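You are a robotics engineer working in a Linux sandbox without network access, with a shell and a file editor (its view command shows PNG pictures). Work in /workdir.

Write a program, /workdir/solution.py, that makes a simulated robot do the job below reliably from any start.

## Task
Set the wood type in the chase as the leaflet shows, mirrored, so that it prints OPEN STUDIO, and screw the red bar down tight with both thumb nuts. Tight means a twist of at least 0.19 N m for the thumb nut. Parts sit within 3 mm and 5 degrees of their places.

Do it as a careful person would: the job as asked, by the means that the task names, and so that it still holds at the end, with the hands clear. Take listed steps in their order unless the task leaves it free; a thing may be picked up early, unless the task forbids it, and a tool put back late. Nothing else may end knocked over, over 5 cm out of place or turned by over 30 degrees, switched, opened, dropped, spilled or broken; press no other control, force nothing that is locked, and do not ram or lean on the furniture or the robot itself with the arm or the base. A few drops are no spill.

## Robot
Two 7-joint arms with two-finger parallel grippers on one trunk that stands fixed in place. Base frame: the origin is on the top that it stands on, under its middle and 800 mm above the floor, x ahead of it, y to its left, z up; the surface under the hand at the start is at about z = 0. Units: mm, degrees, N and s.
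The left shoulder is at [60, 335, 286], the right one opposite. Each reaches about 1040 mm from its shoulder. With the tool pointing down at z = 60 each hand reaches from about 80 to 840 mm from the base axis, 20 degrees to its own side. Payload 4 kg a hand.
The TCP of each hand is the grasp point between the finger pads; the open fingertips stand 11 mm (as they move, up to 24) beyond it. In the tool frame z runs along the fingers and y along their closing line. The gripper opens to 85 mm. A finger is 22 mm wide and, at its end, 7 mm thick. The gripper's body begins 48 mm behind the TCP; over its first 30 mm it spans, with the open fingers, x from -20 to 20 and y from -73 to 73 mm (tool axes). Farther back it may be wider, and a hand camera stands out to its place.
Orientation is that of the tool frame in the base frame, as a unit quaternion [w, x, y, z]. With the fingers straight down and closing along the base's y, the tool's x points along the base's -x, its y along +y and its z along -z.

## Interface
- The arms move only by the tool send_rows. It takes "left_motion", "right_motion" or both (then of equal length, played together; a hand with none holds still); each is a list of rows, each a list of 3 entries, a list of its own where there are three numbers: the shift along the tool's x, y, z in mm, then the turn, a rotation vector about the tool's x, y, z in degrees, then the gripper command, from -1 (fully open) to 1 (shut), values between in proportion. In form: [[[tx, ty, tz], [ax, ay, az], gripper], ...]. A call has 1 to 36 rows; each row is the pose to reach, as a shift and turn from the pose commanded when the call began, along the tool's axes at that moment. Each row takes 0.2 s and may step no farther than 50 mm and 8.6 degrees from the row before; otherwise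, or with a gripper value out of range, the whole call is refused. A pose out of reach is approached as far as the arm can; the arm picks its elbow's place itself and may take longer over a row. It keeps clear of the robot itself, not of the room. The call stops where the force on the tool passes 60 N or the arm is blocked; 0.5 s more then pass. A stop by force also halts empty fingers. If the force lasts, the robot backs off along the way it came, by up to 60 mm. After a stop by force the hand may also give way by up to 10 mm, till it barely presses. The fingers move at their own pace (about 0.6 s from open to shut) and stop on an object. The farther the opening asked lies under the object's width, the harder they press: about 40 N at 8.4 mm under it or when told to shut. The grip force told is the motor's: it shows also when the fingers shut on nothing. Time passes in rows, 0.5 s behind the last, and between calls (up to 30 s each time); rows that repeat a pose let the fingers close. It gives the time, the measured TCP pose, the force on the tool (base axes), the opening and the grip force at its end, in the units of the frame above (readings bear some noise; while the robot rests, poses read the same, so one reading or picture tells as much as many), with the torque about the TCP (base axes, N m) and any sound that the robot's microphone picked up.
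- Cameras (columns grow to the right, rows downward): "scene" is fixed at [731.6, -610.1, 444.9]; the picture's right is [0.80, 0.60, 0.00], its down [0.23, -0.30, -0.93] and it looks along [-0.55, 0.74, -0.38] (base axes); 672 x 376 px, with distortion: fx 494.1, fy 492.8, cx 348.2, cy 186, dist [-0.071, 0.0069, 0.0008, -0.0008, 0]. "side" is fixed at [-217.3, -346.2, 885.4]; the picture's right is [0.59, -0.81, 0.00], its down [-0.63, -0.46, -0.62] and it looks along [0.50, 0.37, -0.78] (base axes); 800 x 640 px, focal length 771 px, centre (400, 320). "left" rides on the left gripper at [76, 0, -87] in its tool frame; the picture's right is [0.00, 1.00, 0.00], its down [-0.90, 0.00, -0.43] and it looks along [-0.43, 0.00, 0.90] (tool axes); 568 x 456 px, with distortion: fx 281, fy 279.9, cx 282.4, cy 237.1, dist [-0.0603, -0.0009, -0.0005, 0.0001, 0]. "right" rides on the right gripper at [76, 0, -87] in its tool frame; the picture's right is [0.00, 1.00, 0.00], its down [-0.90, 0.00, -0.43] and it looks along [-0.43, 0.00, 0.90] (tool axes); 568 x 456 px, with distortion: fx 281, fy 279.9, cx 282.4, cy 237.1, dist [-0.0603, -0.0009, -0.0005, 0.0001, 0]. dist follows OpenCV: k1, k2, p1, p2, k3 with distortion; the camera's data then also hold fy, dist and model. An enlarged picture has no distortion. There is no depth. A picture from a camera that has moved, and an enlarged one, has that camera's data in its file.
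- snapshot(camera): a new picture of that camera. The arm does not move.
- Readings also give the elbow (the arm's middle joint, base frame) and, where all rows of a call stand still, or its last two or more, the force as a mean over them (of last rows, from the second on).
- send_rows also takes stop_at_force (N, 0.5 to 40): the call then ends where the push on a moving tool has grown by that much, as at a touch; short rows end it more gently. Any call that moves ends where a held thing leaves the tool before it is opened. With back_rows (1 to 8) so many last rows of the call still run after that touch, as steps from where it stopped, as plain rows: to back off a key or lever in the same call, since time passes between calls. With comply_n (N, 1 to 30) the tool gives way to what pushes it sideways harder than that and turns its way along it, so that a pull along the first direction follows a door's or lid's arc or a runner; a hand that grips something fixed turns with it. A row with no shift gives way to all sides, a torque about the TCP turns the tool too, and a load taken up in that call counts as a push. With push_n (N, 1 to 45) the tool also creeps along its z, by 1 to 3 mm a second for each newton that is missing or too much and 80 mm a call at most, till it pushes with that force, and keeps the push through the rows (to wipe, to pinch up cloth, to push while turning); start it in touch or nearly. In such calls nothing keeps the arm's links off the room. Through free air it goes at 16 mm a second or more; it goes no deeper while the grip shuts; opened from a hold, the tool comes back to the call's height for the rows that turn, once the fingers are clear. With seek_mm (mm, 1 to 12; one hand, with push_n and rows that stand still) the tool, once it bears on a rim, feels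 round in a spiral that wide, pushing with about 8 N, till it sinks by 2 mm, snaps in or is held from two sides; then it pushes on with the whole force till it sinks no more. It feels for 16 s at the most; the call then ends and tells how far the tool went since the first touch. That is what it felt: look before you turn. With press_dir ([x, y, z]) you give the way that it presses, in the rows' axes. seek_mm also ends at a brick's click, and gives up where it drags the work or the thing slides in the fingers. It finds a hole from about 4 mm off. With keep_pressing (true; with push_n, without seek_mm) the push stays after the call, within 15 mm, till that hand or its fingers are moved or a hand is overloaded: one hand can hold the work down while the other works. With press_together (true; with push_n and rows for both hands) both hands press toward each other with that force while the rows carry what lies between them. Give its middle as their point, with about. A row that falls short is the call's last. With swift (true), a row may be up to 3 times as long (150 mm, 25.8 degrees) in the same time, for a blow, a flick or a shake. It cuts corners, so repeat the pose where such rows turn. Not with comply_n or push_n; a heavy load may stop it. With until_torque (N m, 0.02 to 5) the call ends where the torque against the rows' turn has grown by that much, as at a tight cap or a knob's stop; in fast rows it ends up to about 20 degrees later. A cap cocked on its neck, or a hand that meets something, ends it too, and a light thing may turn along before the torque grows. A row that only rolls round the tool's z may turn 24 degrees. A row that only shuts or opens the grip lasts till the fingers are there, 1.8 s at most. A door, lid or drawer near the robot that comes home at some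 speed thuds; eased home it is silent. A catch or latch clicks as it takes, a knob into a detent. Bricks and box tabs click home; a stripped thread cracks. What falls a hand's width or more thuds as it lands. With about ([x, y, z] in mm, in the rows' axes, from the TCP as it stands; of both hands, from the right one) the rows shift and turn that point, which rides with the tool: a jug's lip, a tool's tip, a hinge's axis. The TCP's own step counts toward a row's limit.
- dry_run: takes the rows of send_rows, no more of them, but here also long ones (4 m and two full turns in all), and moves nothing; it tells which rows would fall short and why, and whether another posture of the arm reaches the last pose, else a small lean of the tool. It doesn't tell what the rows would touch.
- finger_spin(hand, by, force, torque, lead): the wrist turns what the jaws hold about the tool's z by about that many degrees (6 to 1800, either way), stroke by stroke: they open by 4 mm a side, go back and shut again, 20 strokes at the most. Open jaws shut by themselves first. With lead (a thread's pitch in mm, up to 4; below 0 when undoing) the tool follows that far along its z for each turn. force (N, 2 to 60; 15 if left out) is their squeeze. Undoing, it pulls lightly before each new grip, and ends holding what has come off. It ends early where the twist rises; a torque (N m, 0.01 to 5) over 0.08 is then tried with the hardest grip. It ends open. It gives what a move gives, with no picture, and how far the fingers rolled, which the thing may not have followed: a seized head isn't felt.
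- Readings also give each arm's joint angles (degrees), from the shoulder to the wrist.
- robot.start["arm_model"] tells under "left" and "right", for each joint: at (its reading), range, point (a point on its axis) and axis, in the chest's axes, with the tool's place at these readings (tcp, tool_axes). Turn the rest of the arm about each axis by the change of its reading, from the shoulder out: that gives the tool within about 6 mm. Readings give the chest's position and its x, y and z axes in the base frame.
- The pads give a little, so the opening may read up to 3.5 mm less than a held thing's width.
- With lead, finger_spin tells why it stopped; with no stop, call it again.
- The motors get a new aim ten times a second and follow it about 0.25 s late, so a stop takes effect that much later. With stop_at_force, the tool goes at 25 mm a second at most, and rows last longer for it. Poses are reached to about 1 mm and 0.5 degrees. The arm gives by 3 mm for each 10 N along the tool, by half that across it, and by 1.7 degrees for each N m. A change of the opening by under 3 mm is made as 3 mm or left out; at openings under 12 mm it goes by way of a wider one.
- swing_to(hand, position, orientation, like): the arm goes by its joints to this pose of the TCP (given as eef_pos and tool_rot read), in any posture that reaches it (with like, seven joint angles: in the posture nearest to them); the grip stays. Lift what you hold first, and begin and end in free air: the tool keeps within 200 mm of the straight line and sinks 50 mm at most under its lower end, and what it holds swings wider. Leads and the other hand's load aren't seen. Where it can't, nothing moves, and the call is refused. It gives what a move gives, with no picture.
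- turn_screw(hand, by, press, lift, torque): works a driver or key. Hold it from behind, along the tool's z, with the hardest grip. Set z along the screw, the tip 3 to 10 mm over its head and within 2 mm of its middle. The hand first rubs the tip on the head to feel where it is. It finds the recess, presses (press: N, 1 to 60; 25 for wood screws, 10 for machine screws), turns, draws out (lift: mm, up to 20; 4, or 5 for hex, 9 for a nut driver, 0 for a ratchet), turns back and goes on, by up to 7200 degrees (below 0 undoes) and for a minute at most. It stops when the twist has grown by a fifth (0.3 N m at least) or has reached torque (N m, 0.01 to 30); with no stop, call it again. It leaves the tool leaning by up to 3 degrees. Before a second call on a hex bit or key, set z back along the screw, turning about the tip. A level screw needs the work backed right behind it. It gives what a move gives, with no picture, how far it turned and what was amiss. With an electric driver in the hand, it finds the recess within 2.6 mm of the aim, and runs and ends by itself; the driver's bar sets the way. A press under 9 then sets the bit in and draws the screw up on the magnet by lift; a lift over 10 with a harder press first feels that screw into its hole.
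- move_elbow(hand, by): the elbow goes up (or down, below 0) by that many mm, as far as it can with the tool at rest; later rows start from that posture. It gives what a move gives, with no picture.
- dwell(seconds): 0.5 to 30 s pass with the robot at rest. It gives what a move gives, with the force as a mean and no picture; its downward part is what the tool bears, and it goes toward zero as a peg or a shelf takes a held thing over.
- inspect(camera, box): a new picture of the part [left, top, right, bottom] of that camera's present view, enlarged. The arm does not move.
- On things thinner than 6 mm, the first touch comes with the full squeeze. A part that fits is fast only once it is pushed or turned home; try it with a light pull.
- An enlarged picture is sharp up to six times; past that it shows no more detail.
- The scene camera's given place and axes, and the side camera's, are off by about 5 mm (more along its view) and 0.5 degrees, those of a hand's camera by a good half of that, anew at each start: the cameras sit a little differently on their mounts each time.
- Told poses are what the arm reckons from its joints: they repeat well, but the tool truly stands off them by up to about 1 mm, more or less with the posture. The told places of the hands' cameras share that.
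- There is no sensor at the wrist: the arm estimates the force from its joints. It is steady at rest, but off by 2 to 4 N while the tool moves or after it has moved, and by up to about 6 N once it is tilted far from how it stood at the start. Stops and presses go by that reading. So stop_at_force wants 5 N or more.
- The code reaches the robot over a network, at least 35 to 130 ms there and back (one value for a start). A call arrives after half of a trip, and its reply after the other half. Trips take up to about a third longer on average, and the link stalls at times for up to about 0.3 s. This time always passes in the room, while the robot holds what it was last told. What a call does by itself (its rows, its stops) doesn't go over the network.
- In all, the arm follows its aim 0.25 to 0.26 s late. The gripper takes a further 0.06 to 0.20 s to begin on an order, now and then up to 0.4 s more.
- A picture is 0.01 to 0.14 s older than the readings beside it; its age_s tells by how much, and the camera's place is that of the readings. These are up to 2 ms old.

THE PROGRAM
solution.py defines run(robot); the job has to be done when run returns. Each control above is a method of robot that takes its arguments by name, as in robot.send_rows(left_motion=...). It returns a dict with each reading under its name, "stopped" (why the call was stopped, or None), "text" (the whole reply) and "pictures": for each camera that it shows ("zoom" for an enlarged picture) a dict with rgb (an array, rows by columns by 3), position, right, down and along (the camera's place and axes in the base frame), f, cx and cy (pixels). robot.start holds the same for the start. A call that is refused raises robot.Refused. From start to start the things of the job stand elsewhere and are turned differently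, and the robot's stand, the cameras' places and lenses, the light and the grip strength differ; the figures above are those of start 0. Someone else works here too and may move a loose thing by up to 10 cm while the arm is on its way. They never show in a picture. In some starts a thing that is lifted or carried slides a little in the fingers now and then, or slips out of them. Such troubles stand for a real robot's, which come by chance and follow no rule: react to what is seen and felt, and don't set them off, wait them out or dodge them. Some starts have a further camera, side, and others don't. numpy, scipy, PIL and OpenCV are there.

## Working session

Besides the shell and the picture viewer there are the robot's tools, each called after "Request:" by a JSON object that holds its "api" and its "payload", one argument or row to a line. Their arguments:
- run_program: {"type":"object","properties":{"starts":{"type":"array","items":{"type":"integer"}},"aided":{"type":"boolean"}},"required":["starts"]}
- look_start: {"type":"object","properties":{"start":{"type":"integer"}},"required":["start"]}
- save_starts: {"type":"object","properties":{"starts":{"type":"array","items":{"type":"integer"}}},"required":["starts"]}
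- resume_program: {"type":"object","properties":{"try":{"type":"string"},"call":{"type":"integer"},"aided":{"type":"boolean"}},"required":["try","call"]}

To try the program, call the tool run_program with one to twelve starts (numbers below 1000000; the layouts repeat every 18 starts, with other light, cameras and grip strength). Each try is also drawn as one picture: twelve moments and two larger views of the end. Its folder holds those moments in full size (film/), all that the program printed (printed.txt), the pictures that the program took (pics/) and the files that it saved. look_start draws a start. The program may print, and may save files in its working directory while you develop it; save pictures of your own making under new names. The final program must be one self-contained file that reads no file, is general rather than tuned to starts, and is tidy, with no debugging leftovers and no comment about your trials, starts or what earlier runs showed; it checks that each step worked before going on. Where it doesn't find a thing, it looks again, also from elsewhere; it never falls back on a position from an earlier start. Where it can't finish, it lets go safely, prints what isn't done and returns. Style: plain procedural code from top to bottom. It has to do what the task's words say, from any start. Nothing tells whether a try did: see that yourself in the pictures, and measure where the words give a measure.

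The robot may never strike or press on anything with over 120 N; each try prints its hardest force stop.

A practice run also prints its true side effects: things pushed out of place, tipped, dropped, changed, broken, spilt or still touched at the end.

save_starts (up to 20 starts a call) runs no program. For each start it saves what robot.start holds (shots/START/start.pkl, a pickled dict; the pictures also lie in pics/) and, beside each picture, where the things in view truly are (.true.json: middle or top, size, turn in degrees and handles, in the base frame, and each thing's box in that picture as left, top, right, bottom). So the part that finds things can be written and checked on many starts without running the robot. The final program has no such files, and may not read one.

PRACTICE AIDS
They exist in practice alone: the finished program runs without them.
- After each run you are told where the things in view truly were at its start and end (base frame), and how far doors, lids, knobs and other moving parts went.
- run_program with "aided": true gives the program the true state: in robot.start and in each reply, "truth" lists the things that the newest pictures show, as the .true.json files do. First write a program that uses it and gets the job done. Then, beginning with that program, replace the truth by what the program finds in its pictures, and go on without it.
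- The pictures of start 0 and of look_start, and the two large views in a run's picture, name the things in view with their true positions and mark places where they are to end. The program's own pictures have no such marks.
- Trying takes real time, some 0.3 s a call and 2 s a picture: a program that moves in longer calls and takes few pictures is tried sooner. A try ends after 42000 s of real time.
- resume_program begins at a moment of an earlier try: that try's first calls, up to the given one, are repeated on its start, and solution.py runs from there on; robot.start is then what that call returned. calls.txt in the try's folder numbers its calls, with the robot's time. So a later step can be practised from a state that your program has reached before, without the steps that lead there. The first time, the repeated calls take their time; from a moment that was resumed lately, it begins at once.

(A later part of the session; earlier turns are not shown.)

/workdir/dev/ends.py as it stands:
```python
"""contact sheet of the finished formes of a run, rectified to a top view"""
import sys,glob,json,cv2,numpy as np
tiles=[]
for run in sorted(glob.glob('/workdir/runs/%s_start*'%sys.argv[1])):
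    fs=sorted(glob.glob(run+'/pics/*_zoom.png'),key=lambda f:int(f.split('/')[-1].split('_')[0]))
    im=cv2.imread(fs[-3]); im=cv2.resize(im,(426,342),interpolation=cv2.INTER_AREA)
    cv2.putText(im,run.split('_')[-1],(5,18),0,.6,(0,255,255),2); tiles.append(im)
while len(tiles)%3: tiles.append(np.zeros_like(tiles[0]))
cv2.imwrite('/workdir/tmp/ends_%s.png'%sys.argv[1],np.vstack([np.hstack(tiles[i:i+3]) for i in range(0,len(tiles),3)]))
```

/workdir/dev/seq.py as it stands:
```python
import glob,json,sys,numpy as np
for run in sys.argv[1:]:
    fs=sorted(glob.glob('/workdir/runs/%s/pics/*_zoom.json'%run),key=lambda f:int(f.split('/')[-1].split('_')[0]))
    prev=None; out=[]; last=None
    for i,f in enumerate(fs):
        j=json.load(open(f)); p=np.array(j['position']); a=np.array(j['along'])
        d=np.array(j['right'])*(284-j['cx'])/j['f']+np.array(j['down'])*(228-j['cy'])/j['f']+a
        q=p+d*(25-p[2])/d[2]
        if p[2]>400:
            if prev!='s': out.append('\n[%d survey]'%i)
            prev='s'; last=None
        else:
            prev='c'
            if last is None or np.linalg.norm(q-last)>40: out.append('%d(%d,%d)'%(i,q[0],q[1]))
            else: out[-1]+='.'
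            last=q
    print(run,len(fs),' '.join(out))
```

Request:
{"api": "run_program", "payload": {
  "starts": [148,104,77,79,80,81]
}}

```text
start 148: the program ran to its end; ended at 2006 s after 1161 calls; force stops 0; side effects: none; picture: runs/042_start148/film.png
truly, at the start (base frame, mm): blank spacer middle [350.0, -251.0, 17.0], turned -89.0 degrees; letter o block middle [209.0, 150.0, 21.0], turned 44.0 degrees; letter p block middle [411.0, -212.0, 21.0], turned -153.0 degrees; letter e block middle [305.0, 224.0, 21.0], turned -94.0 degrees; letter n block middle [475.0, -288.0, 18.0], turned 4.0 degrees; blank spacer middle [194.0, -344.0, 14.0], turned 131.0 degrees; letter s block middle [298.0, -427.0, 12.0], turned -153.0 degrees; letter t block middle [490.0, 213.0, 14.0], turned -9.0 degrees; letter u block middle [407.0, -321.0, 21.0], turned -112.0 degrees; letter d block middle [201.0, -210.0, 20.0], turned -69.0 degrees; letter i block middle [321.0, 179.0, 21.0], turned 89.0 degrees; letter o block middle [215.0, 239.0, 21.0], turned 11.0 degrees; spacing strip middle [435.0, -50.0, 17.0], turned -90.0 degrees; red foot bar middle [417.0, 162.0, 14.0], turned -90.0 degrees; thumb nut middle [320.0, 336.0, 7.0], turned -145.0 degrees; thumb nut middle [333.0, -312.0, 16.0], turned 138.0 degrees
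truly, at the end (base frame, mm): blank spacer middle [355.0, -126.0, 20.0], turned -89.0 degrees; letter o block middle [354.0, -98.0, 24.0], turned 91.0 degrees; letter p block middle [354.0, -66.0, 24.0], turned -89.0 degrees; letter e block middle [353.0, -36.0, 24.0], turned -89.0 degrees; letter n block middle [353.0, -6.0, 24.0], turned 91.0 degrees; blank spacer middle [352.0, 22.0, 20.0], turned 91.0 degrees; letter s block middle [299.0, -123.0, 24.0], turned -89.0 degrees; letter t block middle [299.0, -95.0, 24.0], turned -89.0 degrees; letter u block middle [298.0, -64.0, 24.0], turned -89.0 degrees; letter d block middle [297.0, -32.0, 24.0], turned -89.0 degrees; letter i block middle [297.0, -9.0, 24.0], turned 91.0 degrees; letter o block middle [297.0, 15.0, 24.0], turned 91.0 degrees; spacing strip middle [326.0, -53.0, 20.0], turned -89.0 degrees; red foot bar middle [253.0, -54.0, 16.0], turned -89.0 degrees; thumb nut middle [241.0, -10.0, 27.0], turned 95.0 degrees; thumb nut middle [242.0, -98.0, 27.0], turned 102.0 degrees
The type is set and both nuts are tight.

start 104: the program ran to its end; ended at 1526 s after 810 calls; force stops 0; side effects: none; picture: runs/042_start104/film.png
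truly, at the start (base frame, mm): blank spacer middle [431.0, -245.0, 17.0], turned -25.0 degrees; letter o block middle [247.0, 260.0, 21.0], turned -90.0 degrees; letter p block middle [331.0, -96.0, 21.0], turned -90.0 degrees; letter e block middle [247.0, 196.0, 21.0], turned -90.0 degrees; letter n block middle [333.0, -154.0, 21.0], turned 167.0 degrees; blank spacer middle [252.0, -320.0, 8.0], turned 75.0 degrees; letter s block middle [125.0, -151.0, 12.0], turned 98.0 degrees; letter t block middle [362.0, 377.0, 17.0], turned 179.0 degrees; letter u block middle [461.0, -86.0, 21.0], turned -61.0 degrees; letter d block middle [195.0, -98.0, 18.0], turned -146.0 degrees; letter i block middle [331.0, 196.0, 21.0], turned -90.0 degrees; letter o block middle [225.0, 352.0, 21.0], turned 76.0 degrees; spacing strip middle [435.0, 50.0, 17.0], turned -90.0 degrees; red foot bar middle [417.0, 262.0, 14.0], turned -90.0 degrees; thumb nut middle [340.0, 242.0, 16.0], turned -123.0 degrees; thumb nut middle [429.0, -185.0, 16.0], turned -52.0 degrees
truly, at the end (base frame, mm): blank spacer middle [352.0, -24.0, 20.0], turned -90.0 degrees; letter o block middle [352.0, 4.0, 24.0], turned -90.0 degrees; letter p block middle [352.0, 37.0, 24.0], turned -90.0 degrees; letter e block middle [352.0, 66.0, 24.0], turned -90.0 degrees; letter n block middle [353.0, 96.0, 24.0], turned 90.0 degrees; blank spacer middle [353.0, 123.0, 20.0], turned 90.0 degrees; letter s block middle [297.0, -20.0, 24.0], turned 90.0 degrees; letter t block middle [297.0, 8.0, 24.0], turned -90.0 degrees; letter u block middle [297.0, 39.0, 24.0], turned -91.0 degrees; letter d block middle [297.0, 72.0, 24.0], turned -90.0 degrees; letter i block middle [297.0, 94.0, 24.0],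 turned -90.0 degrees; letter o block middle [297.0, 118.0, 24.0], turned 90.0 degrees; spacing strip middle [324.0, 50.0, 20.0], turned -90.0 degrees; red foot bar middle [251.0, 50.0, 16.0], turned -90.0 degrees; thumb nut middle [240.0, 6.0, 27.0], turned -152.0 degrees; thumb nut middle [241.0, 94.0, 27.0], turned -76.0 degrees
The type is set and both nuts are tight.

start 77: the program ran to its end; ended at 1935 s after 1213 calls; force stops 0; side effects: none; picture: runs/042_start77/film.png
truly, at the start (base frame, mm): blank spacer middle [422.0, -134.0, 17.0], turned 31.0 degrees; letter o block middle [226.0, 242.0, 21.0], turned 51.0 degrees; letter p block middle [458.0, -207.0, 21.0], turned 134.0 degrees; letter e block middle [247.0, 146.0, 21.0], turned -90.0 degrees; letter n block middle [307.0, -206.0, 21.0], turned -84.0 degrees; blank spacer middle [205.0, -314.0, 16.0], turned 143.0 degrees; letter s block middle [175.0, -172.0, 12.0], turned 78.0 degrees; letter t block middle [349.0, 379.0, 12.0], turned -141.0 degrees; letter u block middle [397.0, -289.0, 21.0], turned 9.0 degrees; letter d block middle [136.0, -249.0, 12.0], turned -88.0 degrees; letter i block middle [354.0, 140.0, 21.0], turned -38.0 degrees; letter o block middle [229.0, 309.0, 21.0], turned -136.0 degrees; spacing strip middle [435.0, 0.0, 17.0], turned -90.0 degrees; red foot bar middle [417.0, 212.0, 14.0], turned -90.0 degrees; thumb nut middle [323.0, 249.0, 16.0], turned 15.0 degrees; thumb nut middle [397.0, -192.0, 16.0], turned -116.0 degrees
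truly, at the end (base frame, mm): blank spacer middle [355.0, -75.0, 20.0], turned 90.0 degrees; letter o block middle [354.0, -47.0, 24.0], turned 91.0 degrees; letter p block middle [354.0, -14.0, 24.0], turned -89.0 degrees; letter e block middle [354.0, 15.0, 24.0], turned -89.0 degrees; letter n block middle [353.0, 44.0, 24.0], turned -89.0 degrees; blank spacer middle [353.0, 73.0, 20.0], turned 90.0 degrees; letter s block middle [299.0, -72.0, 24.0], turned 90.0 degrees; letter t block middle [299.0, -43.0, 24.0], turned -89.0 degrees; letter u block middle [298.0, -13.0, 24.0], turned -90.0 degrees; letter d block middle [299.0, 20.0, 24.0], turned -89.0 degrees; letter i block middle [298.0, 43.0, 24.0], turned -89.0 degrees; letter o block middle [298.0, 66.0, 24.0], turned -89.0 degrees; spacing strip middle [326.0, -1.0, 20.0], turned -89.0 degrees; red foot bar middle [253.0, -2.0, 16.0], turned -90.0 degrees; thumb nut middle [242.0, 42.0, 27.0], turned 45.0 degrees; thumb nut middle [243.0, -46.0, 27.0], turned -122.0 degrees
The type is set and both nuts are tight.

start 79: the program ran to its end; ended at 1677 s after 938 calls; force stops 0; side effects: none; picture: runs/042_start79/film.png
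truly, at the start (base frame, mm): blank spacer middle [452.0, -149.0, 17.0], turned 139.0 degrees; letter o block middle [247.0, 260.0, 21.0], turned -90.0 degrees; letter p block middle [360.0, -250.0, 21.0], turned -170.0 degrees; letter e block middle [247.0, 196.0, 21.0], turned -90.0 degrees; letter n block middle [432.0, -240.0, 21.0], turned -69.0 degrees; blank spacer middle [140.0, -276.0, 8.0], turned -122.0 degrees; letter s block middle [187.0, -203.0, 16.0], turned -93.0 degrees; letter t block middle [331.0, 260.0, 21.0], turned -90.0 degrees; letter u block middle [387.0, -101.0, 21.0], turned 172.0 degrees; letter d block middle [280.0, -190.0, 21.0], turned -104.0 degrees; letter i block middle [331.0, 196.0, 21.0], turned -90.0 degrees; letter o block middle [247.0, 324.0, 21.0], turned -90.0 degrees; spacing strip middle [435.0, 50.0, 17.0], turned -90.0 degrees; red foot bar middle [417.0, 262.0, 14.0], turned -90.0 degrees; thumb nut middle [423.0, 438.0, 7.0], turned -70.0 degrees; thumb nut middle [473.0, -91.0, 11.0], turned -21.0 degrees
truly, at the end (base frame, mm): blank spacer middle [351.0, -23.0, 20.0], turned 90.0 degrees; letter o block middle [351.0, 5.0, 24.0], turned -90.0 degrees; letter p block middle [351.0, 39.0, 24.0], turned -90.0 degrees; letter e block middle [351.0, 68.0, 24.0], turned -89.0 degrees; letter n block middle [350.0, 97.0, 24.0], turned -90.0 degrees; blank spacer middle [350.0, 125.0, 20.0], turned -90.0 degrees; letter s block middle [296.0, -20.0, 24.0], turned -90.0 degrees; letter t block middle [295.0, 9.0, 24.0], turned -90.0 degrees; letter u block middle [296.0, 39.0, 24.0], turned -89.0 degrees; letter d block middle [295.0, 72.0, 24.0], turned -90.0 degrees; letter i block middle [295.0, 95.0,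 24.0], turned -90.0 degrees; letter o block middle [295.0, 118.0, 24.0], turned -90.0 degrees; spacing strip middle [323.0, 51.0, 20.0], turned -90.0 degrees; red foot bar middle [251.0, 50.0, 16.0], turned -90.0 degrees; thumb nut middle [239.0, 94.0, 27.0], turned -92.0 degrees; thumb nut middle [239.0, 6.0, 27.0], turned -27.0 degrees
The type is set and both nuts are tight.

start 80: the program ran to its end; ended at 1633 s after 847 calls; force stops 0; side effects: none; picture: runs/042_start80/film.png
truly, at the start (base frame, mm): blank spacer middle [463.0, -177.0, 17.0], turned 7.0 degrees; letter o block middle [286.0, 268.0, 21.0], turned -153.0 degrees; letter p block middle [318.0, -173.0, 21.0], turned -59.0 degrees; letter e block middle [211.0, 251.0, 21.0], turned -66.0 degrees; letter n block middle [399.0, -230.0, 21.0], turned 72.0 degrees; blank spacer middle [141.0, -221.0, 8.0], turned -77.0 degrees; letter s block middle [191.0, -154.0, 16.0], turned -177.0 degrees; letter t block middle [479.0, 332.0, 16.0], turned -2.0 degrees; letter u block middle [477.0, -233.0, 18.0], turned 80.0 degrees; letter d block middle [297.0, -349.0, 12.0], turned -68.0 degrees; letter i block middle [331.0, 196.0, 21.0], turned -90.0 degrees; letter o block middle [211.0, 340.0, 21.0], turned 176.0 degrees; spacing strip middle [435.0, 50.0, 17.0], turned -90.0 degrees; red foot bar middle [417.0, 262.0, 14.0], turned -90.0 degrees; thumb nut middle [374.0, 425.0, 7.0], turned 66.0 degrees; thumb nut middle [474.0, -107.0, 11.0], turned -83.0 degrees
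truly, at the end (base frame, mm): blank spacer middle [353.0, -25.0, 20.0], turned 90.0 degrees; letter o block middle [353.0, 4.0, 24.0], turned -90.0 degrees; letter p block middle [352.0, 38.0, 24.0], turned -90.0 degrees; letter e block middle [352.0, 66.0, 24.0], turned -90.0 degrees; letter n block middle [352.0, 96.0, 24.0], turned 90.0 degrees; blank spacer middle [352.0, 123.0, 20.0], turned -90.0 degrees; letter s block middle [298.0, -21.0, 24.0], turned -90.0 degrees; letter t block middle [298.0, 7.0, 24.0], turned -90.0 degrees; letter u block middle [297.0, 37.0, 24.0], turned -90.0 degrees; letter d block middle [297.0, 70.0, 24.0], turned -90.0 degrees; letter i block middle [297.0, 93.0, 24.0], turned -90.0 degrees; letter o block middle [297.0, 117.0, 24.0], turned 90.0 degrees; spacing strip middle [325.0, 49.0, 20.0], turned -90.0 degrees; red foot bar middle [252.0, 49.0, 16.0], turned -90.0 degrees; thumb nut middle [240.0, 93.0, 27.0], turned 64.0 degrees; thumb nut middle [241.0, 5.0, 27.0], turned -84.0 degrees
The type is set and both nuts are tight.

start 81: the program ran to its end; ended at 1945 s after 1141 calls; force stops 0; side effects: none; picture: runs/042_start81/film.png
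truly, at the start (base frame, mm): blank spacer middle [474.0, -287.0, 14.0], turned -100.0 degrees; letter o block middle [278.0, 214.0, 21.0], turned -5.0 degrees; letter p block middle [426.0, -132.0, 21.0], turned -108.0 degrees; letter e block middle [215.0, 152.0, 21.0], turned 180.0 degrees; letter n block middle [391.0, -225.0, 21.0], turned 158.0 degrees; blank spacer middle [149.0, -318.0, 8.0], turned -142.0 degrees; letter s block middle [258.0, -184.0, 21.0], turned -96.0 degrees; letter t block middle [351.0, 293.0, 21.0], turned 70.0 degrees; letter u block middle [391.0, -288.0, 21.0], turned -17.0 degrees; letter d block middle [162.0, -196.0, 12.0], turned -79.0 degrees; letter i block middle [352.0, 162.0, 21.0], turned -96.0 degrees; letter o block middle [247.0, 274.0, 21.0], turned -90.0 degrees; spacing strip middle [435.0, 0.0, 17.0], turned -90.0 degrees; red foot bar middle [417.0, 212.0, 14.0], turned -90.0 degrees; thumb nut middle [476.0, 286.0, 9.0], turned -105.0 degrees; thumb nut middle [331.0, -123.0, 16.0], turned -90.0 degrees
truly, at the end (base frame, mm): blank spacer middle [352.0, -74.0, 20.0], turned -90.0 degrees; letter o block middle [352.0, -46.0, 24.0], turned -90.0 degrees; letter p block middle [352.0, -12.0, 24.0], turned -90.0 degrees; letter e block middle [352.0, 17.0, 24.0], turned -90.0 degrees; letter n block middle [352.0, 47.0, 24.0], turned 90.0 degrees; blank spacer middle [352.0, 74.0, 20.0], turned -90.0 degrees; letter s block middle [297.0, -70.0, 24.0], turned -90.0 degrees; letter t block middle [297.0, -42.0, 24.0], turned -90.0 degrees; letter u block middle [297.0, -11.0, 24.0], turned -90.0 degrees; letter d block middle [297.0, 22.0, 24.0], turned -90.0 degrees; letter i block middle [296.0, 44.0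, 24.0], turned -90.0 degrees; letter o block middle [296.0, 68.0, 24.0], turned -90.0 degrees; spacing strip middle [324.0, 0.0, 20.0], turned 90.0 degrees; red foot bar middle [251.0, 0.0, 16.0], turned -90.0 degrees; thumb nut middle [240.0, 44.0, 27.0], turned -105.0 degrees; thumb nut middle [240.0, -44.0, 27.0], turned -75.0 degrees
The type is set and both nuts are tight.
```

```bash
cd /workdir; python3 dev/ends.py 042; cat dev/resurveys.py | head -20; sed -n '/^def start_thread/,$p' src/80_hands.py | head -90
```

```text
import sys,glob,json,numpy as np
for run in sorted(glob.glob('/workdir/runs/03[23]_start*')):
    fs=sorted(glob.glob(run+'/pics/*_zoom.json'),key=lambda f:int(f.split('/')[-1].split('_')[0]))
    J=[json.load(open(f)) for f in fs]; f0=min(j['f'] for j in J)
    wide=[i for i,j in enumerate(J) if j['f']<f0*1.05 and j['position'][2]>400]
    firsts=[i for k,i in enumerate(wide) if k==0 or i-wide[k-1]>4]
    print(run.split('/')[-1],len(J),[(i,sum(1 for w in wide if i<=w<([x for x in firsts if x>i]+[9999])[0])) for i in firsts])
def start_thread(job, hand):
    """Presses the nut in the hand lightly on its thread and turns it on. Tells whether it then withstands a pull."""
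    for angle in (np.clip(-30 - joint_angles(job, hand)[6], 0, 120), -110):
        axis = load_pose(job)[:3, 3]
        straight(job, hand, frame(turn(Z, angle), axis) @ frame(p=-axis) @ tool_pose(job, hand), push_n=6)
    before = tool_pose(job, hand)
    straight(job, hand, shift(z=3.5) @ before, 1)
    risen = tool_pose(job, hand)[2, 3] - before[2, 3]
    note("   thread", before[2, 3], risen, job["reading"][hand + "_force"], joint_angles(job, hand)[6])
    straight(job, hand, shift(z=-3.5) @ tool_pose(job, hand), 1)
    return risen < 1 and holding(job)


def spin(job, hand, part, slot):
    """Screws down the nut between the fingers, by four turns or till it is tight, and lifts the fingers clear."""
    before = tool_pose(job, hand)
    job["reading"] = job["robot"].finger_spin(hand=hand, by=1500, force=15, torque=TIGHT, lead=PITCH)
    sunk = before[2, 3] - tool_pose(job, hand)[2, 3]
    note("   spin", job["reading"]["stopped"], job["reading"].get("fingers rolled"), job["reading"].get("sound"), sunk)
    slot["tight"] = "rose to the torque" in (job["reading"]["stopped"] or "")
    part.update(pose=shift(z=-sunk) @ part["pose"], sure=False)
    set_fingers(job, hand, SIZES["nut"][0] + 14)
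    rise(job, hand)
    go(job, hand, shift(z=LIFT) @ before)


def move(job, part, slot, skews=(0,)):
    """Takes a part toward its slot, or with no slot out of the way. Tells whether there was a way to try."""
    part["faced"] = [part["pose"][:3, 2], *part["faced"][:2]]
    clear_room(job)
    way = plan(job, part, slot, skews)
    if way is not None and pick_up(job, part, *way) and put_down(job, slot):
        if any(start_thread(job, way[0]) for _ in range(2)):
            part["pose"], job["held"] = load_pose(job), None
            spin(job, way[0], part, slot)
        else:
            rise(job, way[0])
            put_down(job, None)
    return way is not None


def free_pose(job, poses, opening, but=None):
    """A hand and one of the poses, such that the hand can come down into it; the hand at work first. Or None."""
    for hand in sorted(HANDS, key=lambda hand: tool_pose(job, hand)[2, 3]):
        balls = obstacles(job, hand, but)
        for T in sorted(poses, key=lambda T: apart(T, tool_pose(job, hand))[1]):
            if all(within_reach(job, hand, balls, T @ shift(z=-back), opening, 1) for back in (0, 20, HOVER)):
                return hand, T
    return None


def point_at(job, part, tips, yaws):
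    """Brings shut fingers 4 mm above the first of some points at a part that they reach. Gives the hand, or None."""
    for tip in tips:
        way = free_pose(job, [frame(turn(Z, yaw) @ DOWN, tip) @ shift(z=-finger_tip(SHUT)) for yaw in yaws], SHUT, part)
        if way is not None:
            hand, start = way[0], shift(z=4) @ way[1]
            use(job, hand)
            if go(job, hand, shift(z=HOVER) @ start, SHUT):
                settle(job, hand, shift(z=HOVER) @ start)
                if feel(job, hand, start, 7, 5) < 2:
                    settle(job, hand, start)
                    return hand
                rise(job, hand)
            break
    return None


def nudge(job, hand, offset):
    """Moves the tool gently by an offset, or till it meets something."""
    feel(job, hand, frame(p=offset) @ tool_pose(job, hand), 6, 1)
    note("   stroke", offset, job["reading"][hand + "_force"])


def top_of(part, place):
    """The point on top of a part at which a fingertip comes down over a place."""
    points = outline(part["kind"], part["pose"])
    distances = norm(points[:, :2] - place[:2], axis=1)
    return (*place[:2], points[distances < distances.min() + 11, 2].max())


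def push(job, part, direction, travel):
    """Pushes a part in the chase home with shut fingers: down on its highest end, or from behind."""
    points, middle = outline(part["kind"], part["pose"]), part["pose"][:3, 3]
    if direction[2] < 0:
        tips = [top_of(part, middle + k * (points[points[:, 2].argmax()] - middle)) for k in (0.75, 0.6, 0)]
        hand, legs = point_at(job, part, tips, heading(job["chase"]) + np.array([0, 180])), [(travel + 7) * direction]
    else:
        back = ((middle - points) @ direction).max() + 3
        gap = back - SIZES[part["kind"]][np.abs(direction @ part["pose"][:3, :3]).argmax()] / 2
```

View /workdir/runs/042_start148/film.png

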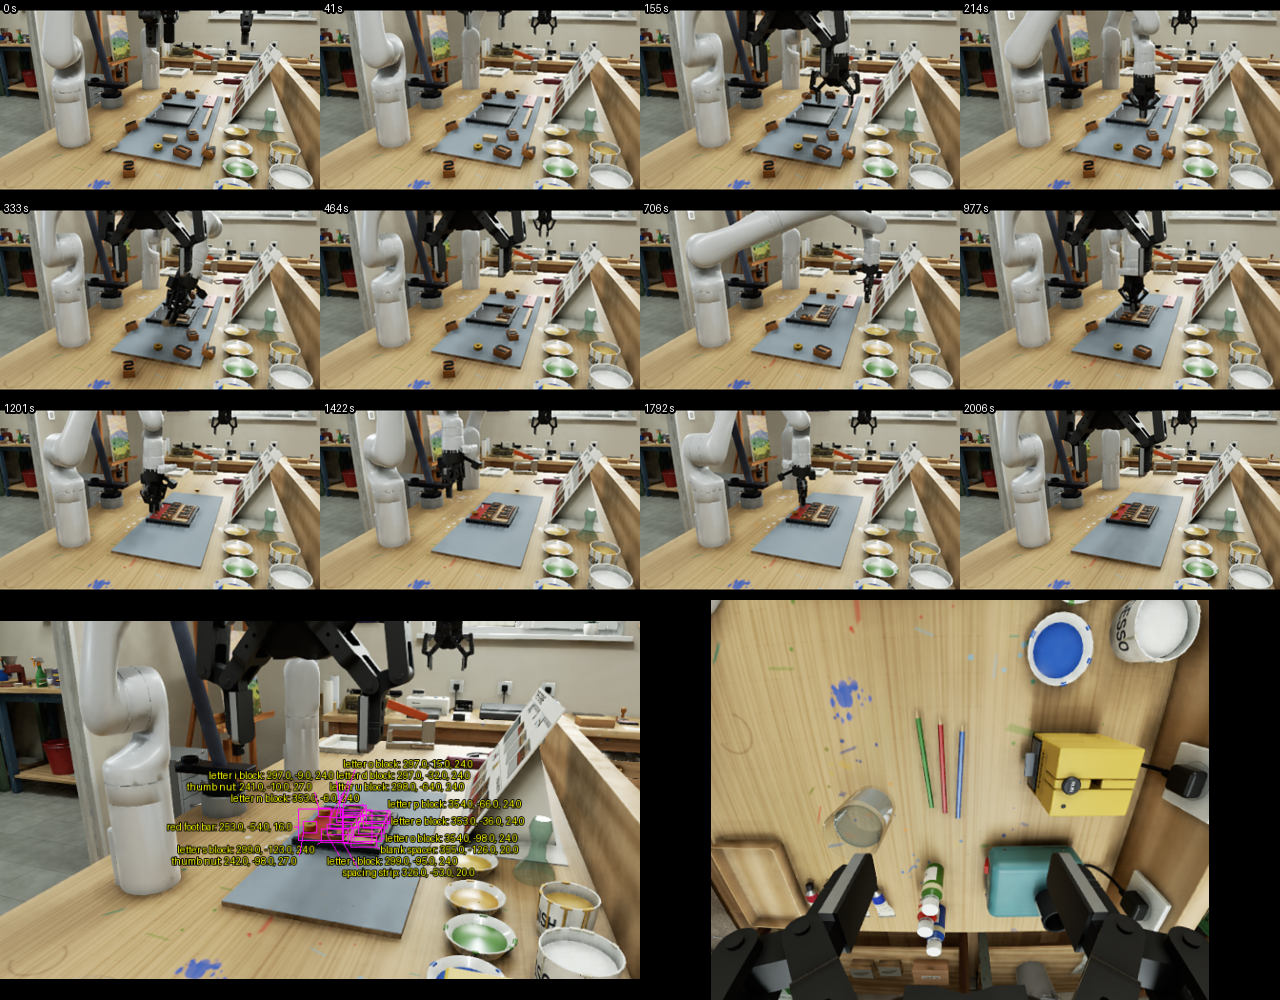

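Request:
{"api": "run_program", "payload": {
  "starts": [82,83,84,85,92,105]
}}

```text
start 82: the program ran to its end; ended at 1498 s after 816 calls; force stops 0; side effects: none; picture: runs/043_start82/film.png
truly, at the start (base frame, mm): blank spacer middle [344.0, -257.0, 17.0], turned -49.0 degrees; letter o block middle [247.0, 260.0, 21.0], turned -90.0 degrees; letter p block middle [320.0, -171.0, 21.0], turned 10.0 degrees; letter e block middle [236.0, 203.0, 21.0], turned -33.0 degrees; letter n block middle [448.0, -259.0, 21.0], turned -170.0 degrees; blank spacer middle [248.0, -264.0, 16.0], turned -21.0 degrees; letter s block middle [147.0, -204.0, 12.0], turned 90.0 degrees; letter t block middle [331.0, 260.0, 21.0], turned -90.0 degrees; letter u block middle [415.0, -96.0, 21.0], turned -90.0 degrees; letter d block middle [107.0, -91.0, 12.0], turned -121.0 degrees; letter i block middle [331.0, 196.0, 21.0], turned -90.0 degrees; letter o block middle [250.0, 313.0, 21.0], turned -176.0 degrees; spacing strip middle [435.0, 50.0, 17.0], turned -90.0 degrees; red foot bar middle [417.0, 262.0, 14.0], turned -90.0 degrees; thumb nut middle [345.0, 445.0, 7.0], turned 111.0 degrees; thumb nut middle [472.0, -194.0, 12.0], turned -138.0 degrees
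truly, at the end (base frame, mm): blank spacer middle [353.0, -24.0, 20.0], turned -89.0 degrees; letter o block middle [353.0, 4.0, 24.0], turned -89.0 degrees; letter p block middle [353.0, 37.0, 24.0], turned -89.0 degrees; letter e block middle [352.0, 67.0, 24.0], turned -89.0 degrees; letter n block middle [352.0, 96.0, 24.0], turned -89.0 degrees; blank spacer middle [352.0, 124.0, 20.0], turned 91.0 degrees; letter s block middle [297.0, -21.0, 24.0], turned 91.0 degrees; letter t block middle [297.0, 8.0, 24.0], turned -89.0 degrees; letter u block middle [296.0, 39.0, 24.0], turned -89.0 degrees; letter d block middle [297.0, 71.0, 24.0], turned -89.0 degrees; letter i block middle [296.0, 94.0, 24.0], turned -89.0 degrees; letter o block middle [297.0, 117.0, 24.0], turned -89.0 degrees; spacing strip middle [325.0, 50.0, 20.0], turned -89.0 degrees; red foot bar middle [252.0, 49.0, 16.0], turned -89.0 degrees; thumb nut middle [240.0, 93.0, 27.0], turned 86.0 degrees; thumb nut middle [241.0, 5.0, 27.0], turned -169.0 degrees
The type is set and both nuts are tight.

start 83: the program ran to its end; ended at 1551 s after 817 calls; force stops 0; side effects: none; picture: runs/043_start83/film.png
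truly, at the start (base frame, mm): blank spacer middle [402.0, -98.0, 17.0], turned 24.0 degrees; letter o block middle [197.0, 260.0, 21.0], turned -90.0 degrees; letter p block middle [281.0, -96.0, 21.0], turned -90.0 degrees; letter e block middle [158.0, 210.0, 21.0], turned 86.0 degrees; letter n block middle [302.0, -160.0, 21.0], turned 137.0 degrees; blank spacer middle [222.0, -339.0, 8.0], turned 110.0 degrees; letter s block middle [243.0, -278.0, 17.0], turned 51.0 degrees; letter t block middle [281.0, 260.0, 21.0], turned -90.0 degrees; letter u block middle [406.0, -235.0, 21.0], turned 1.0 degrees; letter d block middle [51.0, -82.0, 12.0], turned -174.0 degrees; letter i block middle [292.0, 199.0, 21.0], turned -15.0 degrees; letter o block middle [195.0, 351.0, 21.0], turned 157.0 degrees; spacing strip middle [385.0, 50.0, 17.0], turned -90.0 degrees; red foot bar middle [381.0, 342.0, 14.0], turned -69.0 degrees; thumb nut middle [281.0, 324.0, 16.0], turned -90.0 degrees; thumb nut middle [335.0, -254.0, 16.0], turned 24.0 degrees
truly, at the end (base frame, mm): blank spacer middle [304.0, -24.0, 20.0], turned 90.0 degrees; letter o block middle [304.0, 4.0, 24.0], turned -90.0 degrees; letter p block middle [303.0, 36.0, 24.0], turned -90.0 degrees; letter e block middle [303.0, 66.0, 24.0], turned -90.0 degrees; letter n block middle [303.0, 96.0, 24.0], turned 90.0 degrees; blank spacer middle [303.0, 123.0, 20.0], turned 90.0 degrees; letter s block middle [249.0, -21.0, 24.0], turned 90.0 degrees; letter t block middle [248.0, 7.0, 24.0], turned -90.0 degrees; letter u block middle [248.0, 39.0, 24.0], turned -88.0 degrees; letter d block middle [247.0, 71.0, 24.0], turned -90.0 degrees; letter i block middle [248.0, 93.0, 24.0], turned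 -90.0 degrees; letter o block middle [247.0, 117.0, 24.0], turned 90.0 degrees; spacing strip middle [276.0, 50.0, 20.0], turned -90.0 degrees; red foot bar middle [203.0, 49.0, 16.0], turned -90.0 degrees; thumb nut middle [191.0, 93.0, 27.0], turned -92.0 degrees; thumb nut middle [192.0, 5.0, 27.0], turned 31.0 degrees
The type is set and both nuts are tight.

start 84: the program ran to its end; ended at 1728 s after 1049 calls; force stops 0; side effects: none; picture: runs/043_start84/film.png
truly, at the start (base frame, mm): blank spacer middle [418.0, -203.0, 17.0], turned -53.0 degrees; letter o block middle [247.0, 310.0, 21.0], turned -90.0 degrees; letter p block middle [331.0, -46.0, 21.0], turned -90.0 degrees; letter e block middle [247.0, 246.0, 21.0], turned -90.0 degrees; letter n block middle [448.0, -137.0, 21.0], turned -113.0 degrees; blank spacer middle [276.0, -167.0, 17.0], turned 109.0 degrees; letter s block middle [156.0, -126.0, 12.0], turned -36.0 degrees; letter t block middle [409.0, 451.0, 12.0], turned 77.0 degrees; letter u block middle [335.0, -112.0, 21.0], turned -65.0 degrees; letter d block middle [106.0, -31.0, 12.0], turned 150.0 degrees; letter i block middle [342.0, 283.0, 21.0], turned 142.0 degrees; letter o block middle [278.0, 399.0, 21.0], turned 1.0 degrees; spacing strip middle [435.0, 100.0, 17.0], turned -90.0 degrees; red foot bar middle [417.0, 312.0, 14.0], turned -90.0 degrees; thumb nut middle [357.0, 355.0, 16.0], turned -10.0 degrees; thumb nut middle [331.0, -174.0, 16.0], turned -90.0 degrees
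truly, at the end (base frame, mm): blank spacer middle [351.0, 177.0, 20.0], turned -91.0 degrees; letter o block middle [350.0, 57.0, 24.0], turned -91.0 degrees; letter p block middle [350.0, 91.0, 24.0], turned -91.0 degrees; letter e block middle [350.0, 120.0, 24.0], turned -91.0 degrees; letter n block middle [351.0, 150.0, 24.0], turned -91.0 degrees; blank spacer middle [349.0, 29.0, 20.0], turned 89.0 degrees; letter s block middle [294.0, 34.0, 24.0], turned -91.0 degrees; letter t block middle [294.0, 63.0, 24.0], turned -92.0 degrees; letter u block middle [295.0, 94.0, 24.0], turned -91.0 degrees; letter d block middle [295.0, 126.0, 24.0], turned -91.0 degrees; letter i block middle [296.0, 148.0, 24.0], turned 89.0 degrees; letter o block middle [296.0, 172.0, 24.0], turned -91.0 degrees; spacing strip middle [323.0, 104.0, 20.0], turned -91.0 degrees; red foot bar middle [249.0, 105.0, 16.0], turned -91.0 degrees; thumb nut middle [239.0, 149.0, 27.0], turned -36.0 degrees; thumb nut middle [238.0, 61.0, 27.0], turned -93.0 degrees
The type is set and both nuts are tight.

start 85: the program ran to its end; ended at 1589 s after 851 calls; force stops 0; side effects: none; picture: runs/043_start85/film.png
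truly, at the start (base frame, mm): blank spacer middle [395.0, -77.0, 17.0], turned -115.0 degrees; letter o block middle [247.0, 310.0, 21.0], turned -90.0 degrees; letter p block middle [474.0, -53.0, 18.0], turned -88.0 degrees; letter e block middle [227.0, 241.0, 21.0], turned 95.0 degrees; letter n block middle [422.0, -168.0, 21.0], turned 47.0 degrees; blank spacer middle [273.0, -272.0, 8.0], turned -99.0 degrees; letter s block middle [282.0, -201.0, 21.0], turned 34.0 degrees; letter t block middle [331.0, 310.0, 21.0], turned -90.0 degrees; letter u block middle [317.0, -50.0, 21.0], turned 58.0 degrees; letter d block middle [125.0, -130.0, 12.0], turned -123.0 degrees; letter i block middle [331.0, 246.0, 21.0], turned -90.0 degrees; letter o block middle [216.0, 366.0, 21.0], turned 156.0 degrees; spacing strip middle [435.0, 100.0, 17.0], turned -90.0 degrees; red foot bar middle [410.0, 379.0, 14.0], turned 98.0 degrees; thumb nut middle [346.0, 461.0, 7.0], turned 102.0 degrees; thumb nut middle [331.0, -174.0, 16.0], turned -90.0 degrees
truly, at the end (base frame, mm): blank spacer middle [353.0, 27.0, 20.0], turned -89.0 degrees; letter o block middle [352.0, 55.0, 24.0], turned -89.0 degrees; letter p block middle [352.0, 87.0, 24.0], turned -89.0 degrees; letter e block middle [352.0, 117.0, 24.0], turned -89.0 degrees; letter n block middle [351.0, 147.0, 24.0], turned 91.0 degrees; blank spacer middle [351.0, 174.0, 20.0], turned -89.0 degrees; letter s block middle [298.0, 29.0, 24.0], turned 91.0 degrees; letter t block middle [297.0, 58.0, 24.0], turned -89.0 degrees; letter u block middle [297.0, 89.0, 24.0], turned -89.0 degrees; letter d block middle [296.0, 121.0, 24.0], turned -89.0 degrees; letter i block middle [296.0, 144.0, 24.0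], turned -89.0 degrees; letter o block middle [296.0, 168.0, 24.0], turned 91.0 degrees; spacing strip middle [324.0, 100.0, 20.0], turned -89.0 degrees; red foot bar middle [251.0, 99.0, 16.0], turned -89.0 degrees; thumb nut middle [240.0, 143.0, 27.0], turned 104.0 degrees; thumb nut middle [241.0, 55.0, 27.0], turned -116.0 degrees
The type is set and both nuts are tight.

start 92: the program ran to its end; ended at 1533 s after 837 calls; force stops 0; side effects: none; picture: runs/043_start92/film.png
truly, at the start (base frame, mm): blank spacer middle [311.0, -178.0, 17.0], turned -2.0 degrees; letter o block middle [211.0, 226.0, 21.0], turned 167.0 degrees; letter p block middle [331.0, -96.0, 21.0], turned -90.0 degrees; letter e block middle [283.0, 196.0, 21.0], turned 178.0 degrees; letter n block middle [430.0, -109.0, 21.0], turned 64.0 degrees; blank spacer middle [147.0, -264.0, 8.0], turned -79.0 degrees; letter s block middle [243.0, -133.0, 21.0], turned 141.0 degrees; letter t block middle [484.0, 304.0, 12.0], turned 178.0 degrees; letter u block middle [411.0, -246.0, 21.0], turned 33.0 degrees; letter d block middle [88.0, -87.0, 12.0], turned 69.0 degrees; letter i block middle [354.0, 174.0, 21.0], turned 89.0 degrees; letter o block middle [271.0, 345.0, 21.0], turned -117.0 degrees; spacing strip middle [435.0, 50.0, 17.0], turned -90.0 degrees; red foot bar middle [417.0, 262.0, 14.0], turned -90.0 degrees; thumb nut middle [352.0, 265.0, 16.0], turned -76.0 degrees; thumb nut middle [315.0, -252.0, 16.0], turned 79.0 degrees
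truly, at the end (base frame, mm): blank spacer middle [352.0, -24.0, 20.0], turned -90.0 degrees; letter o block middle [352.0, 5.0, 24.0], turned 90.0 degrees; letter p block middle [351.0, 37.0, 24.0], turned -90.0 degrees; letter e block middle [351.0, 67.0, 24.0], turned -90.0 degrees; letter n block middle [351.0, 97.0, 24.0], turned 90.0 degrees; blank spacer middle [351.0, 124.0, 20.0], turned -90.0 degrees; letter s block middle [297.0, -20.0, 24.0], turned 90.0 degrees; letter t block middle [296.0, 8.0, 24.0], turned -90.0 degrees; letter u block middle [296.0, 39.0, 24.0], turned -90.0 degrees; letter d block middle [296.0, 72.0, 24.0], turned -90.0 degrees; letter i block middle [296.0, 94.0, 24.0], turned 90.0 degrees; letter o block middle [296.0, 118.0, 24.0], turned -90.0 degrees; spacing strip middle [324.0, 50.0, 20.0], turned -90.0 degrees; red foot bar middle [251.0, 50.0, 16.0], turned -89.0 degrees; thumb nut middle [240.0, 94.0, 27.0], turned -103.0 degrees; thumb nut middle [240.0, 6.0, 27.0], turned 59.0 degrees
The type is set and both nuts are tight.

start 105: the program ran to its end; ended at 2014 s after 1064 calls; force stops 0; side effects: none; picture: runs/043_start105/film.png
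truly, at the start (base frame, mm): blank spacer middle [354.0, 3.0, 17.0], turned 145.0 degrees; letter o block middle [171.0, 376.0, 21.0], turned 20.0 degrees; letter p block middle [268.0, 15.0, 21.0], turned 138.0 degrees; letter e block middle [202.0, 280.0, 21.0], turned 108.0 degrees; letter n block middle [413.0, -111.0, 21.0], turned -28.0 degrees; blank spacer middle [141.0, -153.0, 14.0], turned 115.0 degrees; letter s block middle [125.0, 15.0, 12.0], turned -121.0 degrees; letter t block middle [299.0, 363.0, 21.0], turned 109.0 degrees; letter u block middle [349.0, -119.0, 21.0], turned 59.0 degrees; letter d block middle [219.0, -61.0, 21.0], turned -59.0 degrees; letter i block middle [421.0, 496.0, 12.0], turned -142.0 degrees; letter o block middle [228.0, 443.0, 21.0], turned 10.0 degrees; spacing strip middle [385.0, 150.0, 17.0], turned -90.0 degrees; red foot bar middle [367.0, 362.0, 14.0], turned -90.0 degrees; thumb nut middle [304.0, 514.0, 7.0], turned -16.0 degrees; thumb nut middle [362.0, -56.0, 16.0], turned 104.0 degrees
truly, at the end (base frame, mm): blank spacer middle [302.0, 77.0, 20.0], turned 90.0 degrees; letter o block middle [302.0, 105.0, 24.0], turned -90.0 degrees; letter p block middle [302.0, 138.0, 24.0], turned -90.0 degrees; letter e block middle [302.0, 167.0, 24.0], turned -90.0 degrees; letter n block middle [302.0, 197.0, 24.0], turned -90.0 degrees; blank spacer middle [303.0, 224.0, 20.0], turned -90.0 degrees; letter s block middle [247.0, 80.0, 24.0], turned -90.0 degrees; letter t block middle [247.0, 109.0, 24.0], turned -90.0 degrees; letter u block middle [247.0, 140.0, 24.0], turned -90.0 degrees; letter d block middle [247.0, 173.0, 24.0], turned -90.0 degrees; letter i block middle [247.0, 195.0, 24.0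], turned -90.0 degrees; letter o block middle [248.0, 219.0, 24.0], turned -90.0 degrees; spacing strip middle [275.0, 150.0, 20.0], turned -90.0 degrees; red foot bar middle [202.0, 151.0, 16.0], turned -90.0 degrees; thumb nut middle [191.0, 195.0, 27.0], turned -51.0 degrees; thumb nut middle [190.0, 107.0, 27.0], turned 98.0 degrees
The type is set and both nuts are tight.
```

```bash
cd /workdir; cmp solution.py tmp/solution_041.py && echo same; for r in runs/042_start148 runs/043_start105; do cmp solution.py $r/solution.py && echo "same as $r"; done; cat dev/ends.py; cat runs/043_start84/printed.txt | cut -c1-300; sed -i 's/03\[23\]_start/04[23]_start/' dev/resurveys.py; python3 dev/resurveys.py
```

```text
same
same as runs/042_start148
same as runs/043_start105
"""contact sheet of the finished formes of a run, rectified to a top view"""
import sys,glob,json,cv2,numpy as np
tiles=[]
for run in sorted(glob.glob('/workdir/runs/%s_start*'%sys.argv[1])):
    fs=sorted(glob.glob(run+'/pics/*_zoom.png'),key=lambda f:int(f.split('/')[-1].split('_')[0]))
    im=cv2.imread(fs[-3]); im=cv2.resize(im,(426,342),interpolation=cv2.INTER_AREA)
    cv2.putText(im,run.split('_')[-1],(5,18),0,.6,(0,255,255),2); tiles.append(im)
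while len(tiles)%3: tiles.append(np.zeros_like(tiles[0]))
cv2.imwrite('/workdir/tmp/ends_%s.png'%sys.argv[1],np.vstack([np.hstack(tiles[i:i+3]) for i in range(0,len(tiles),3)]))
The type is set and both nuts are tight.
042_start104 180 [(0, 12)]
042_start148 298 [(0, 12), (181, 7), (220, 8), (259, 7)]
042_start77 368 [(0, 12), (74, 8), (111, 6), (226, 6), (253, 6), (288, 15)]
042_start79 245 [(0, 12), (119, 7), (181, 7)]
042_start80 187 [(0, 12)]
042_start81 300 [(0, 12), (98, 7), (145, 8), (234, 8)]
043_start105 241 [(0, 12), (111, 8)]
043_start82 180 [(0, 12)]
043_start83 182 [(0, 12)]
043_start84 273 [(0, 12), (69, 5), (110, 6)]
043_start85 201 [(0, 12), (163, 5)]
043_start92 207 [(0, 12), (103, 7)]
```

```bash
cd /workdir && python3 dev/seq.py 042_start148 042_start77 042_start79 042_start81 043_start84 043_start105 | cut -c1-700
```

```text
042_start148 298 
[0 survey] 48(411,-211)... 52(308,222).. 55(410,-213)... 59(349,-247).. 62(353,-158).... 67(197,143).. 70(388,-93).. 73(190,-352).. 76(307,-219)... 80(353,-12).. 83(480,-284).. 86(354,-40).... 91(301,212).. 94(353,-6).. 97(408,-209).. 100(352,-97).. 103(420,-76).. 106(307,-83) 107(358,-105) 108(257,-106) 109(332,-123) 110(402,-53) 111(297,-423).. 114(331,-117).. 117(495,204).. 120(292,65)... 124(330,-194)... 128(294,-54).. 131(209,244).. 134(331,16).. 137(315,169).. 140(297,22).... 145(197,-220).. 148(295,-5).... 153(404,-318).. 156(297,-99)... 160(407,194).. 163(251,-10) 164(298,3) 165(198,3) 166(332,-308).. 169(242,-133)........ 178(312,326).. 
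[181 survey] 209(318,178).. 212(324,141)... 216(322,94)... 
[220 survey] 252(306,105).. 255(210,-30)... 
[259 survey] 287(229,-13).... 292(368,-128). 294(345,21). 296(305,-107) 297(206,-109)
042_start77 368 
[0 survey] 48(305,-205).. 51(177,-167) 52(242,144)... 56(423,-130).. 59(383,-72).. 62(222,244).. 65(386,-44).. 68(201,-315).. 71(350,113) 72(344,72). 
[74 survey] 106(340,73). 108(301,-206).. 
[111 survey] 135(297,-202).. 138(386,42).. 141(247,147).. 144(347,53).. 147(460,-203).. 150(385,-14).. 153(423,-23).. 156(307,-33) 157(257,-54) 158(356,-56). 160(398,-3) 161(173,-171).. 164(258,-71) 165(299,-64). 167(349,376).. 170(299,-77) 171(296,-36)..... 177(228,313).. 180(330,65).. 183(317,201).. 186(291,82) 187(287,42)... 191(135,-245).. 194(249,17) 195(299,13)... 199(392,-285).. 202(296,25) 203(290,-16). 205(423,229).. 208(249,39) 209(290,48) 210(212,44) 211(393,-189).. 214(238,-82) 215(243,-28)....... 223(321,250).. 
[226 survey] 250(320,250).. 
[253 survey] 277(311,288).. 280(391,137) 281(306,141).. 284(416,57)... 
[288 survey] 348(433,62).. 351(207,24) 352(253,49)....... 360(348,-81). 362(359,80). 364(291,35). 366(232,-52).
042_start79 245 
[0 survey] 48(384,-100).... 53(244,196)... 57(455,-143).. 60(320,-22).... 65(241,263).. 68(385,6).... 73(135,-276).. 76(349,86).. 79(436,-233).. 82(350,61).. 85(242,201).. 88(352,33).... 93(364,-243).. 96(352,4).. 99(423,26).. 102(306,18) 103(257,-5) 104(357,-5). 106(401,47) 107(190,-209)... 111(325,-20).. 114(324,256).... 
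[119 survey] 147(322,323).. 150(295,41).. 153(245,330).. 156(326,117).. 159(334,189).. 162(295,124).. 165(279,-183).. 168(295,36).. 171(390,-95).. 174(296,5).. 177(428,283).. 180(250,89) 
[181 survey] 209(304,-3) 210(204,-2) 211(474,-84).. 214(405,-40)... 218(205,5)........ 227(421,431).. 230(259,122)........ 239(350,-34). 241(345,130). 243(251,125) 244(318,51)
042_start81 300 
[0 survey] 48(421,-136).... 53(274,209)... 57(474,-283).. 60(324,-70).. 63(273,211).. 66(349,-76).. 69(153,-322).. 72(351,35) 73(357,78). 75(387,-221).. 78(316,47).. 81(209,152).... 86(355,47).. 89(432,-136).. 92(354,18).. 95(414,5).. 
[98 survey] 126(394,-8)...... 133(764,-322) 134(485,-19) 135(458,-52) 136(509,80) 137(386,-160)..... 143(338,-228) 144(307,-32) 
[145 survey] 177(354,-53) 178(262,-51) 179(259,-6) 180(323,-71) 181(259,-189).. 184(264,-67).. 187(348,289).. 190(297,-72).... 195(242,277).. 198(293,32).... 203(350,157).. 206(294,72).... 211(162,-201).. 214(292,51).. 217(388,-284).. 220(298,22). 222(369,44) 223(294,-16). 225(422,227).. 228(249,36). 230(210,44) 231(328,-118).. 
[234 survey] 266(330,-118).. 269(237,-80)........ 278(479,282).. 281(412,154)... 285(222,72)........ 294(346,-77). 296(345,80). 298(308,5) 299(251,57)
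043_start84 273 
[0 survey] 48(333,-110).... 53(330,-44).... 58(271,-158).. 61(349,2).. 64(243,317).... 
[69 survey] 89(307,326).. 92(321,57).. 95(416,-193).. 98(349,145).. 101(451,-128).. 104(349,116).. 107(243,255).. 
[110 survey] 134(244,256).. 137(350,88).. 140(335,-54).. 143(352,114).. 146(425,120).. 149(286,129). 151(349,150) 152(260,95) 153(323,30) 154(162,-119).. 157(268,31).. 160(418,450).. 163(298,88).. 166(275,403).. 169(262,165).. 172(350,286).. 175(299,171).... 180(99,-32).. 183(297,89).. 186(331,-102).. 189(294,61).. 192(427,332).. 195(252,141) 196(427,-70)... 200(253,140) 201(205,151) 202(297,148) 203(328,-163).. 206(255,29)......... 216(358,346).. 219(243,179) 220(358,261) 221(244,177). 223(357,261) 224(397,262) 225(362,23)... 229(359,171)....... 237(290,166) 238(381,142) 239(288,32)... 243(290,171)....... 251(306,140) 252(217,164) 253(249,55). 255(390,233).. 258(241,178) 259(244,137).......
043_start105 241 
[0 survey] 48(351,-121).... 53(270,11).... 58(358,10).. 61(269,74).. 64(165,368).. 67(252,-61) 68(297,-56).. 71(297,137).. 74(137,-161).. 77(269,220).. 80(412,-106).. 83(305,152).. 86(204,287).. 89(304,127) 90(288,169). 92(270,7).. 95(301,106).. 98(369,124).. 101(255,117) 102(305,94) 103(206,94) 104(276,224) 105(347,153) 106(118,10).... 
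[111 survey] 143(102,98).. 146(249,44).... 151(290,366).... 156(283,111).... 161(230,451).. 164(243,256) 165(237,215)... 169(427,503).. 172(243,229).... 177(228,-60).. 180(250,134).... 185(348,-114).. 188(247,105)...... 195(332,367).. 198(287,-29)... 202(203,110) 203(155,96) 204(255,95) 205(359,-53).. 208(213,75)........ 217(298,520).. 220(404,217)... 224(221,216) 225(180,188)....... 233(316,74). 235(308,217). 237(347,154) 238(276,225) 239(254,97) 240(154,96)
```

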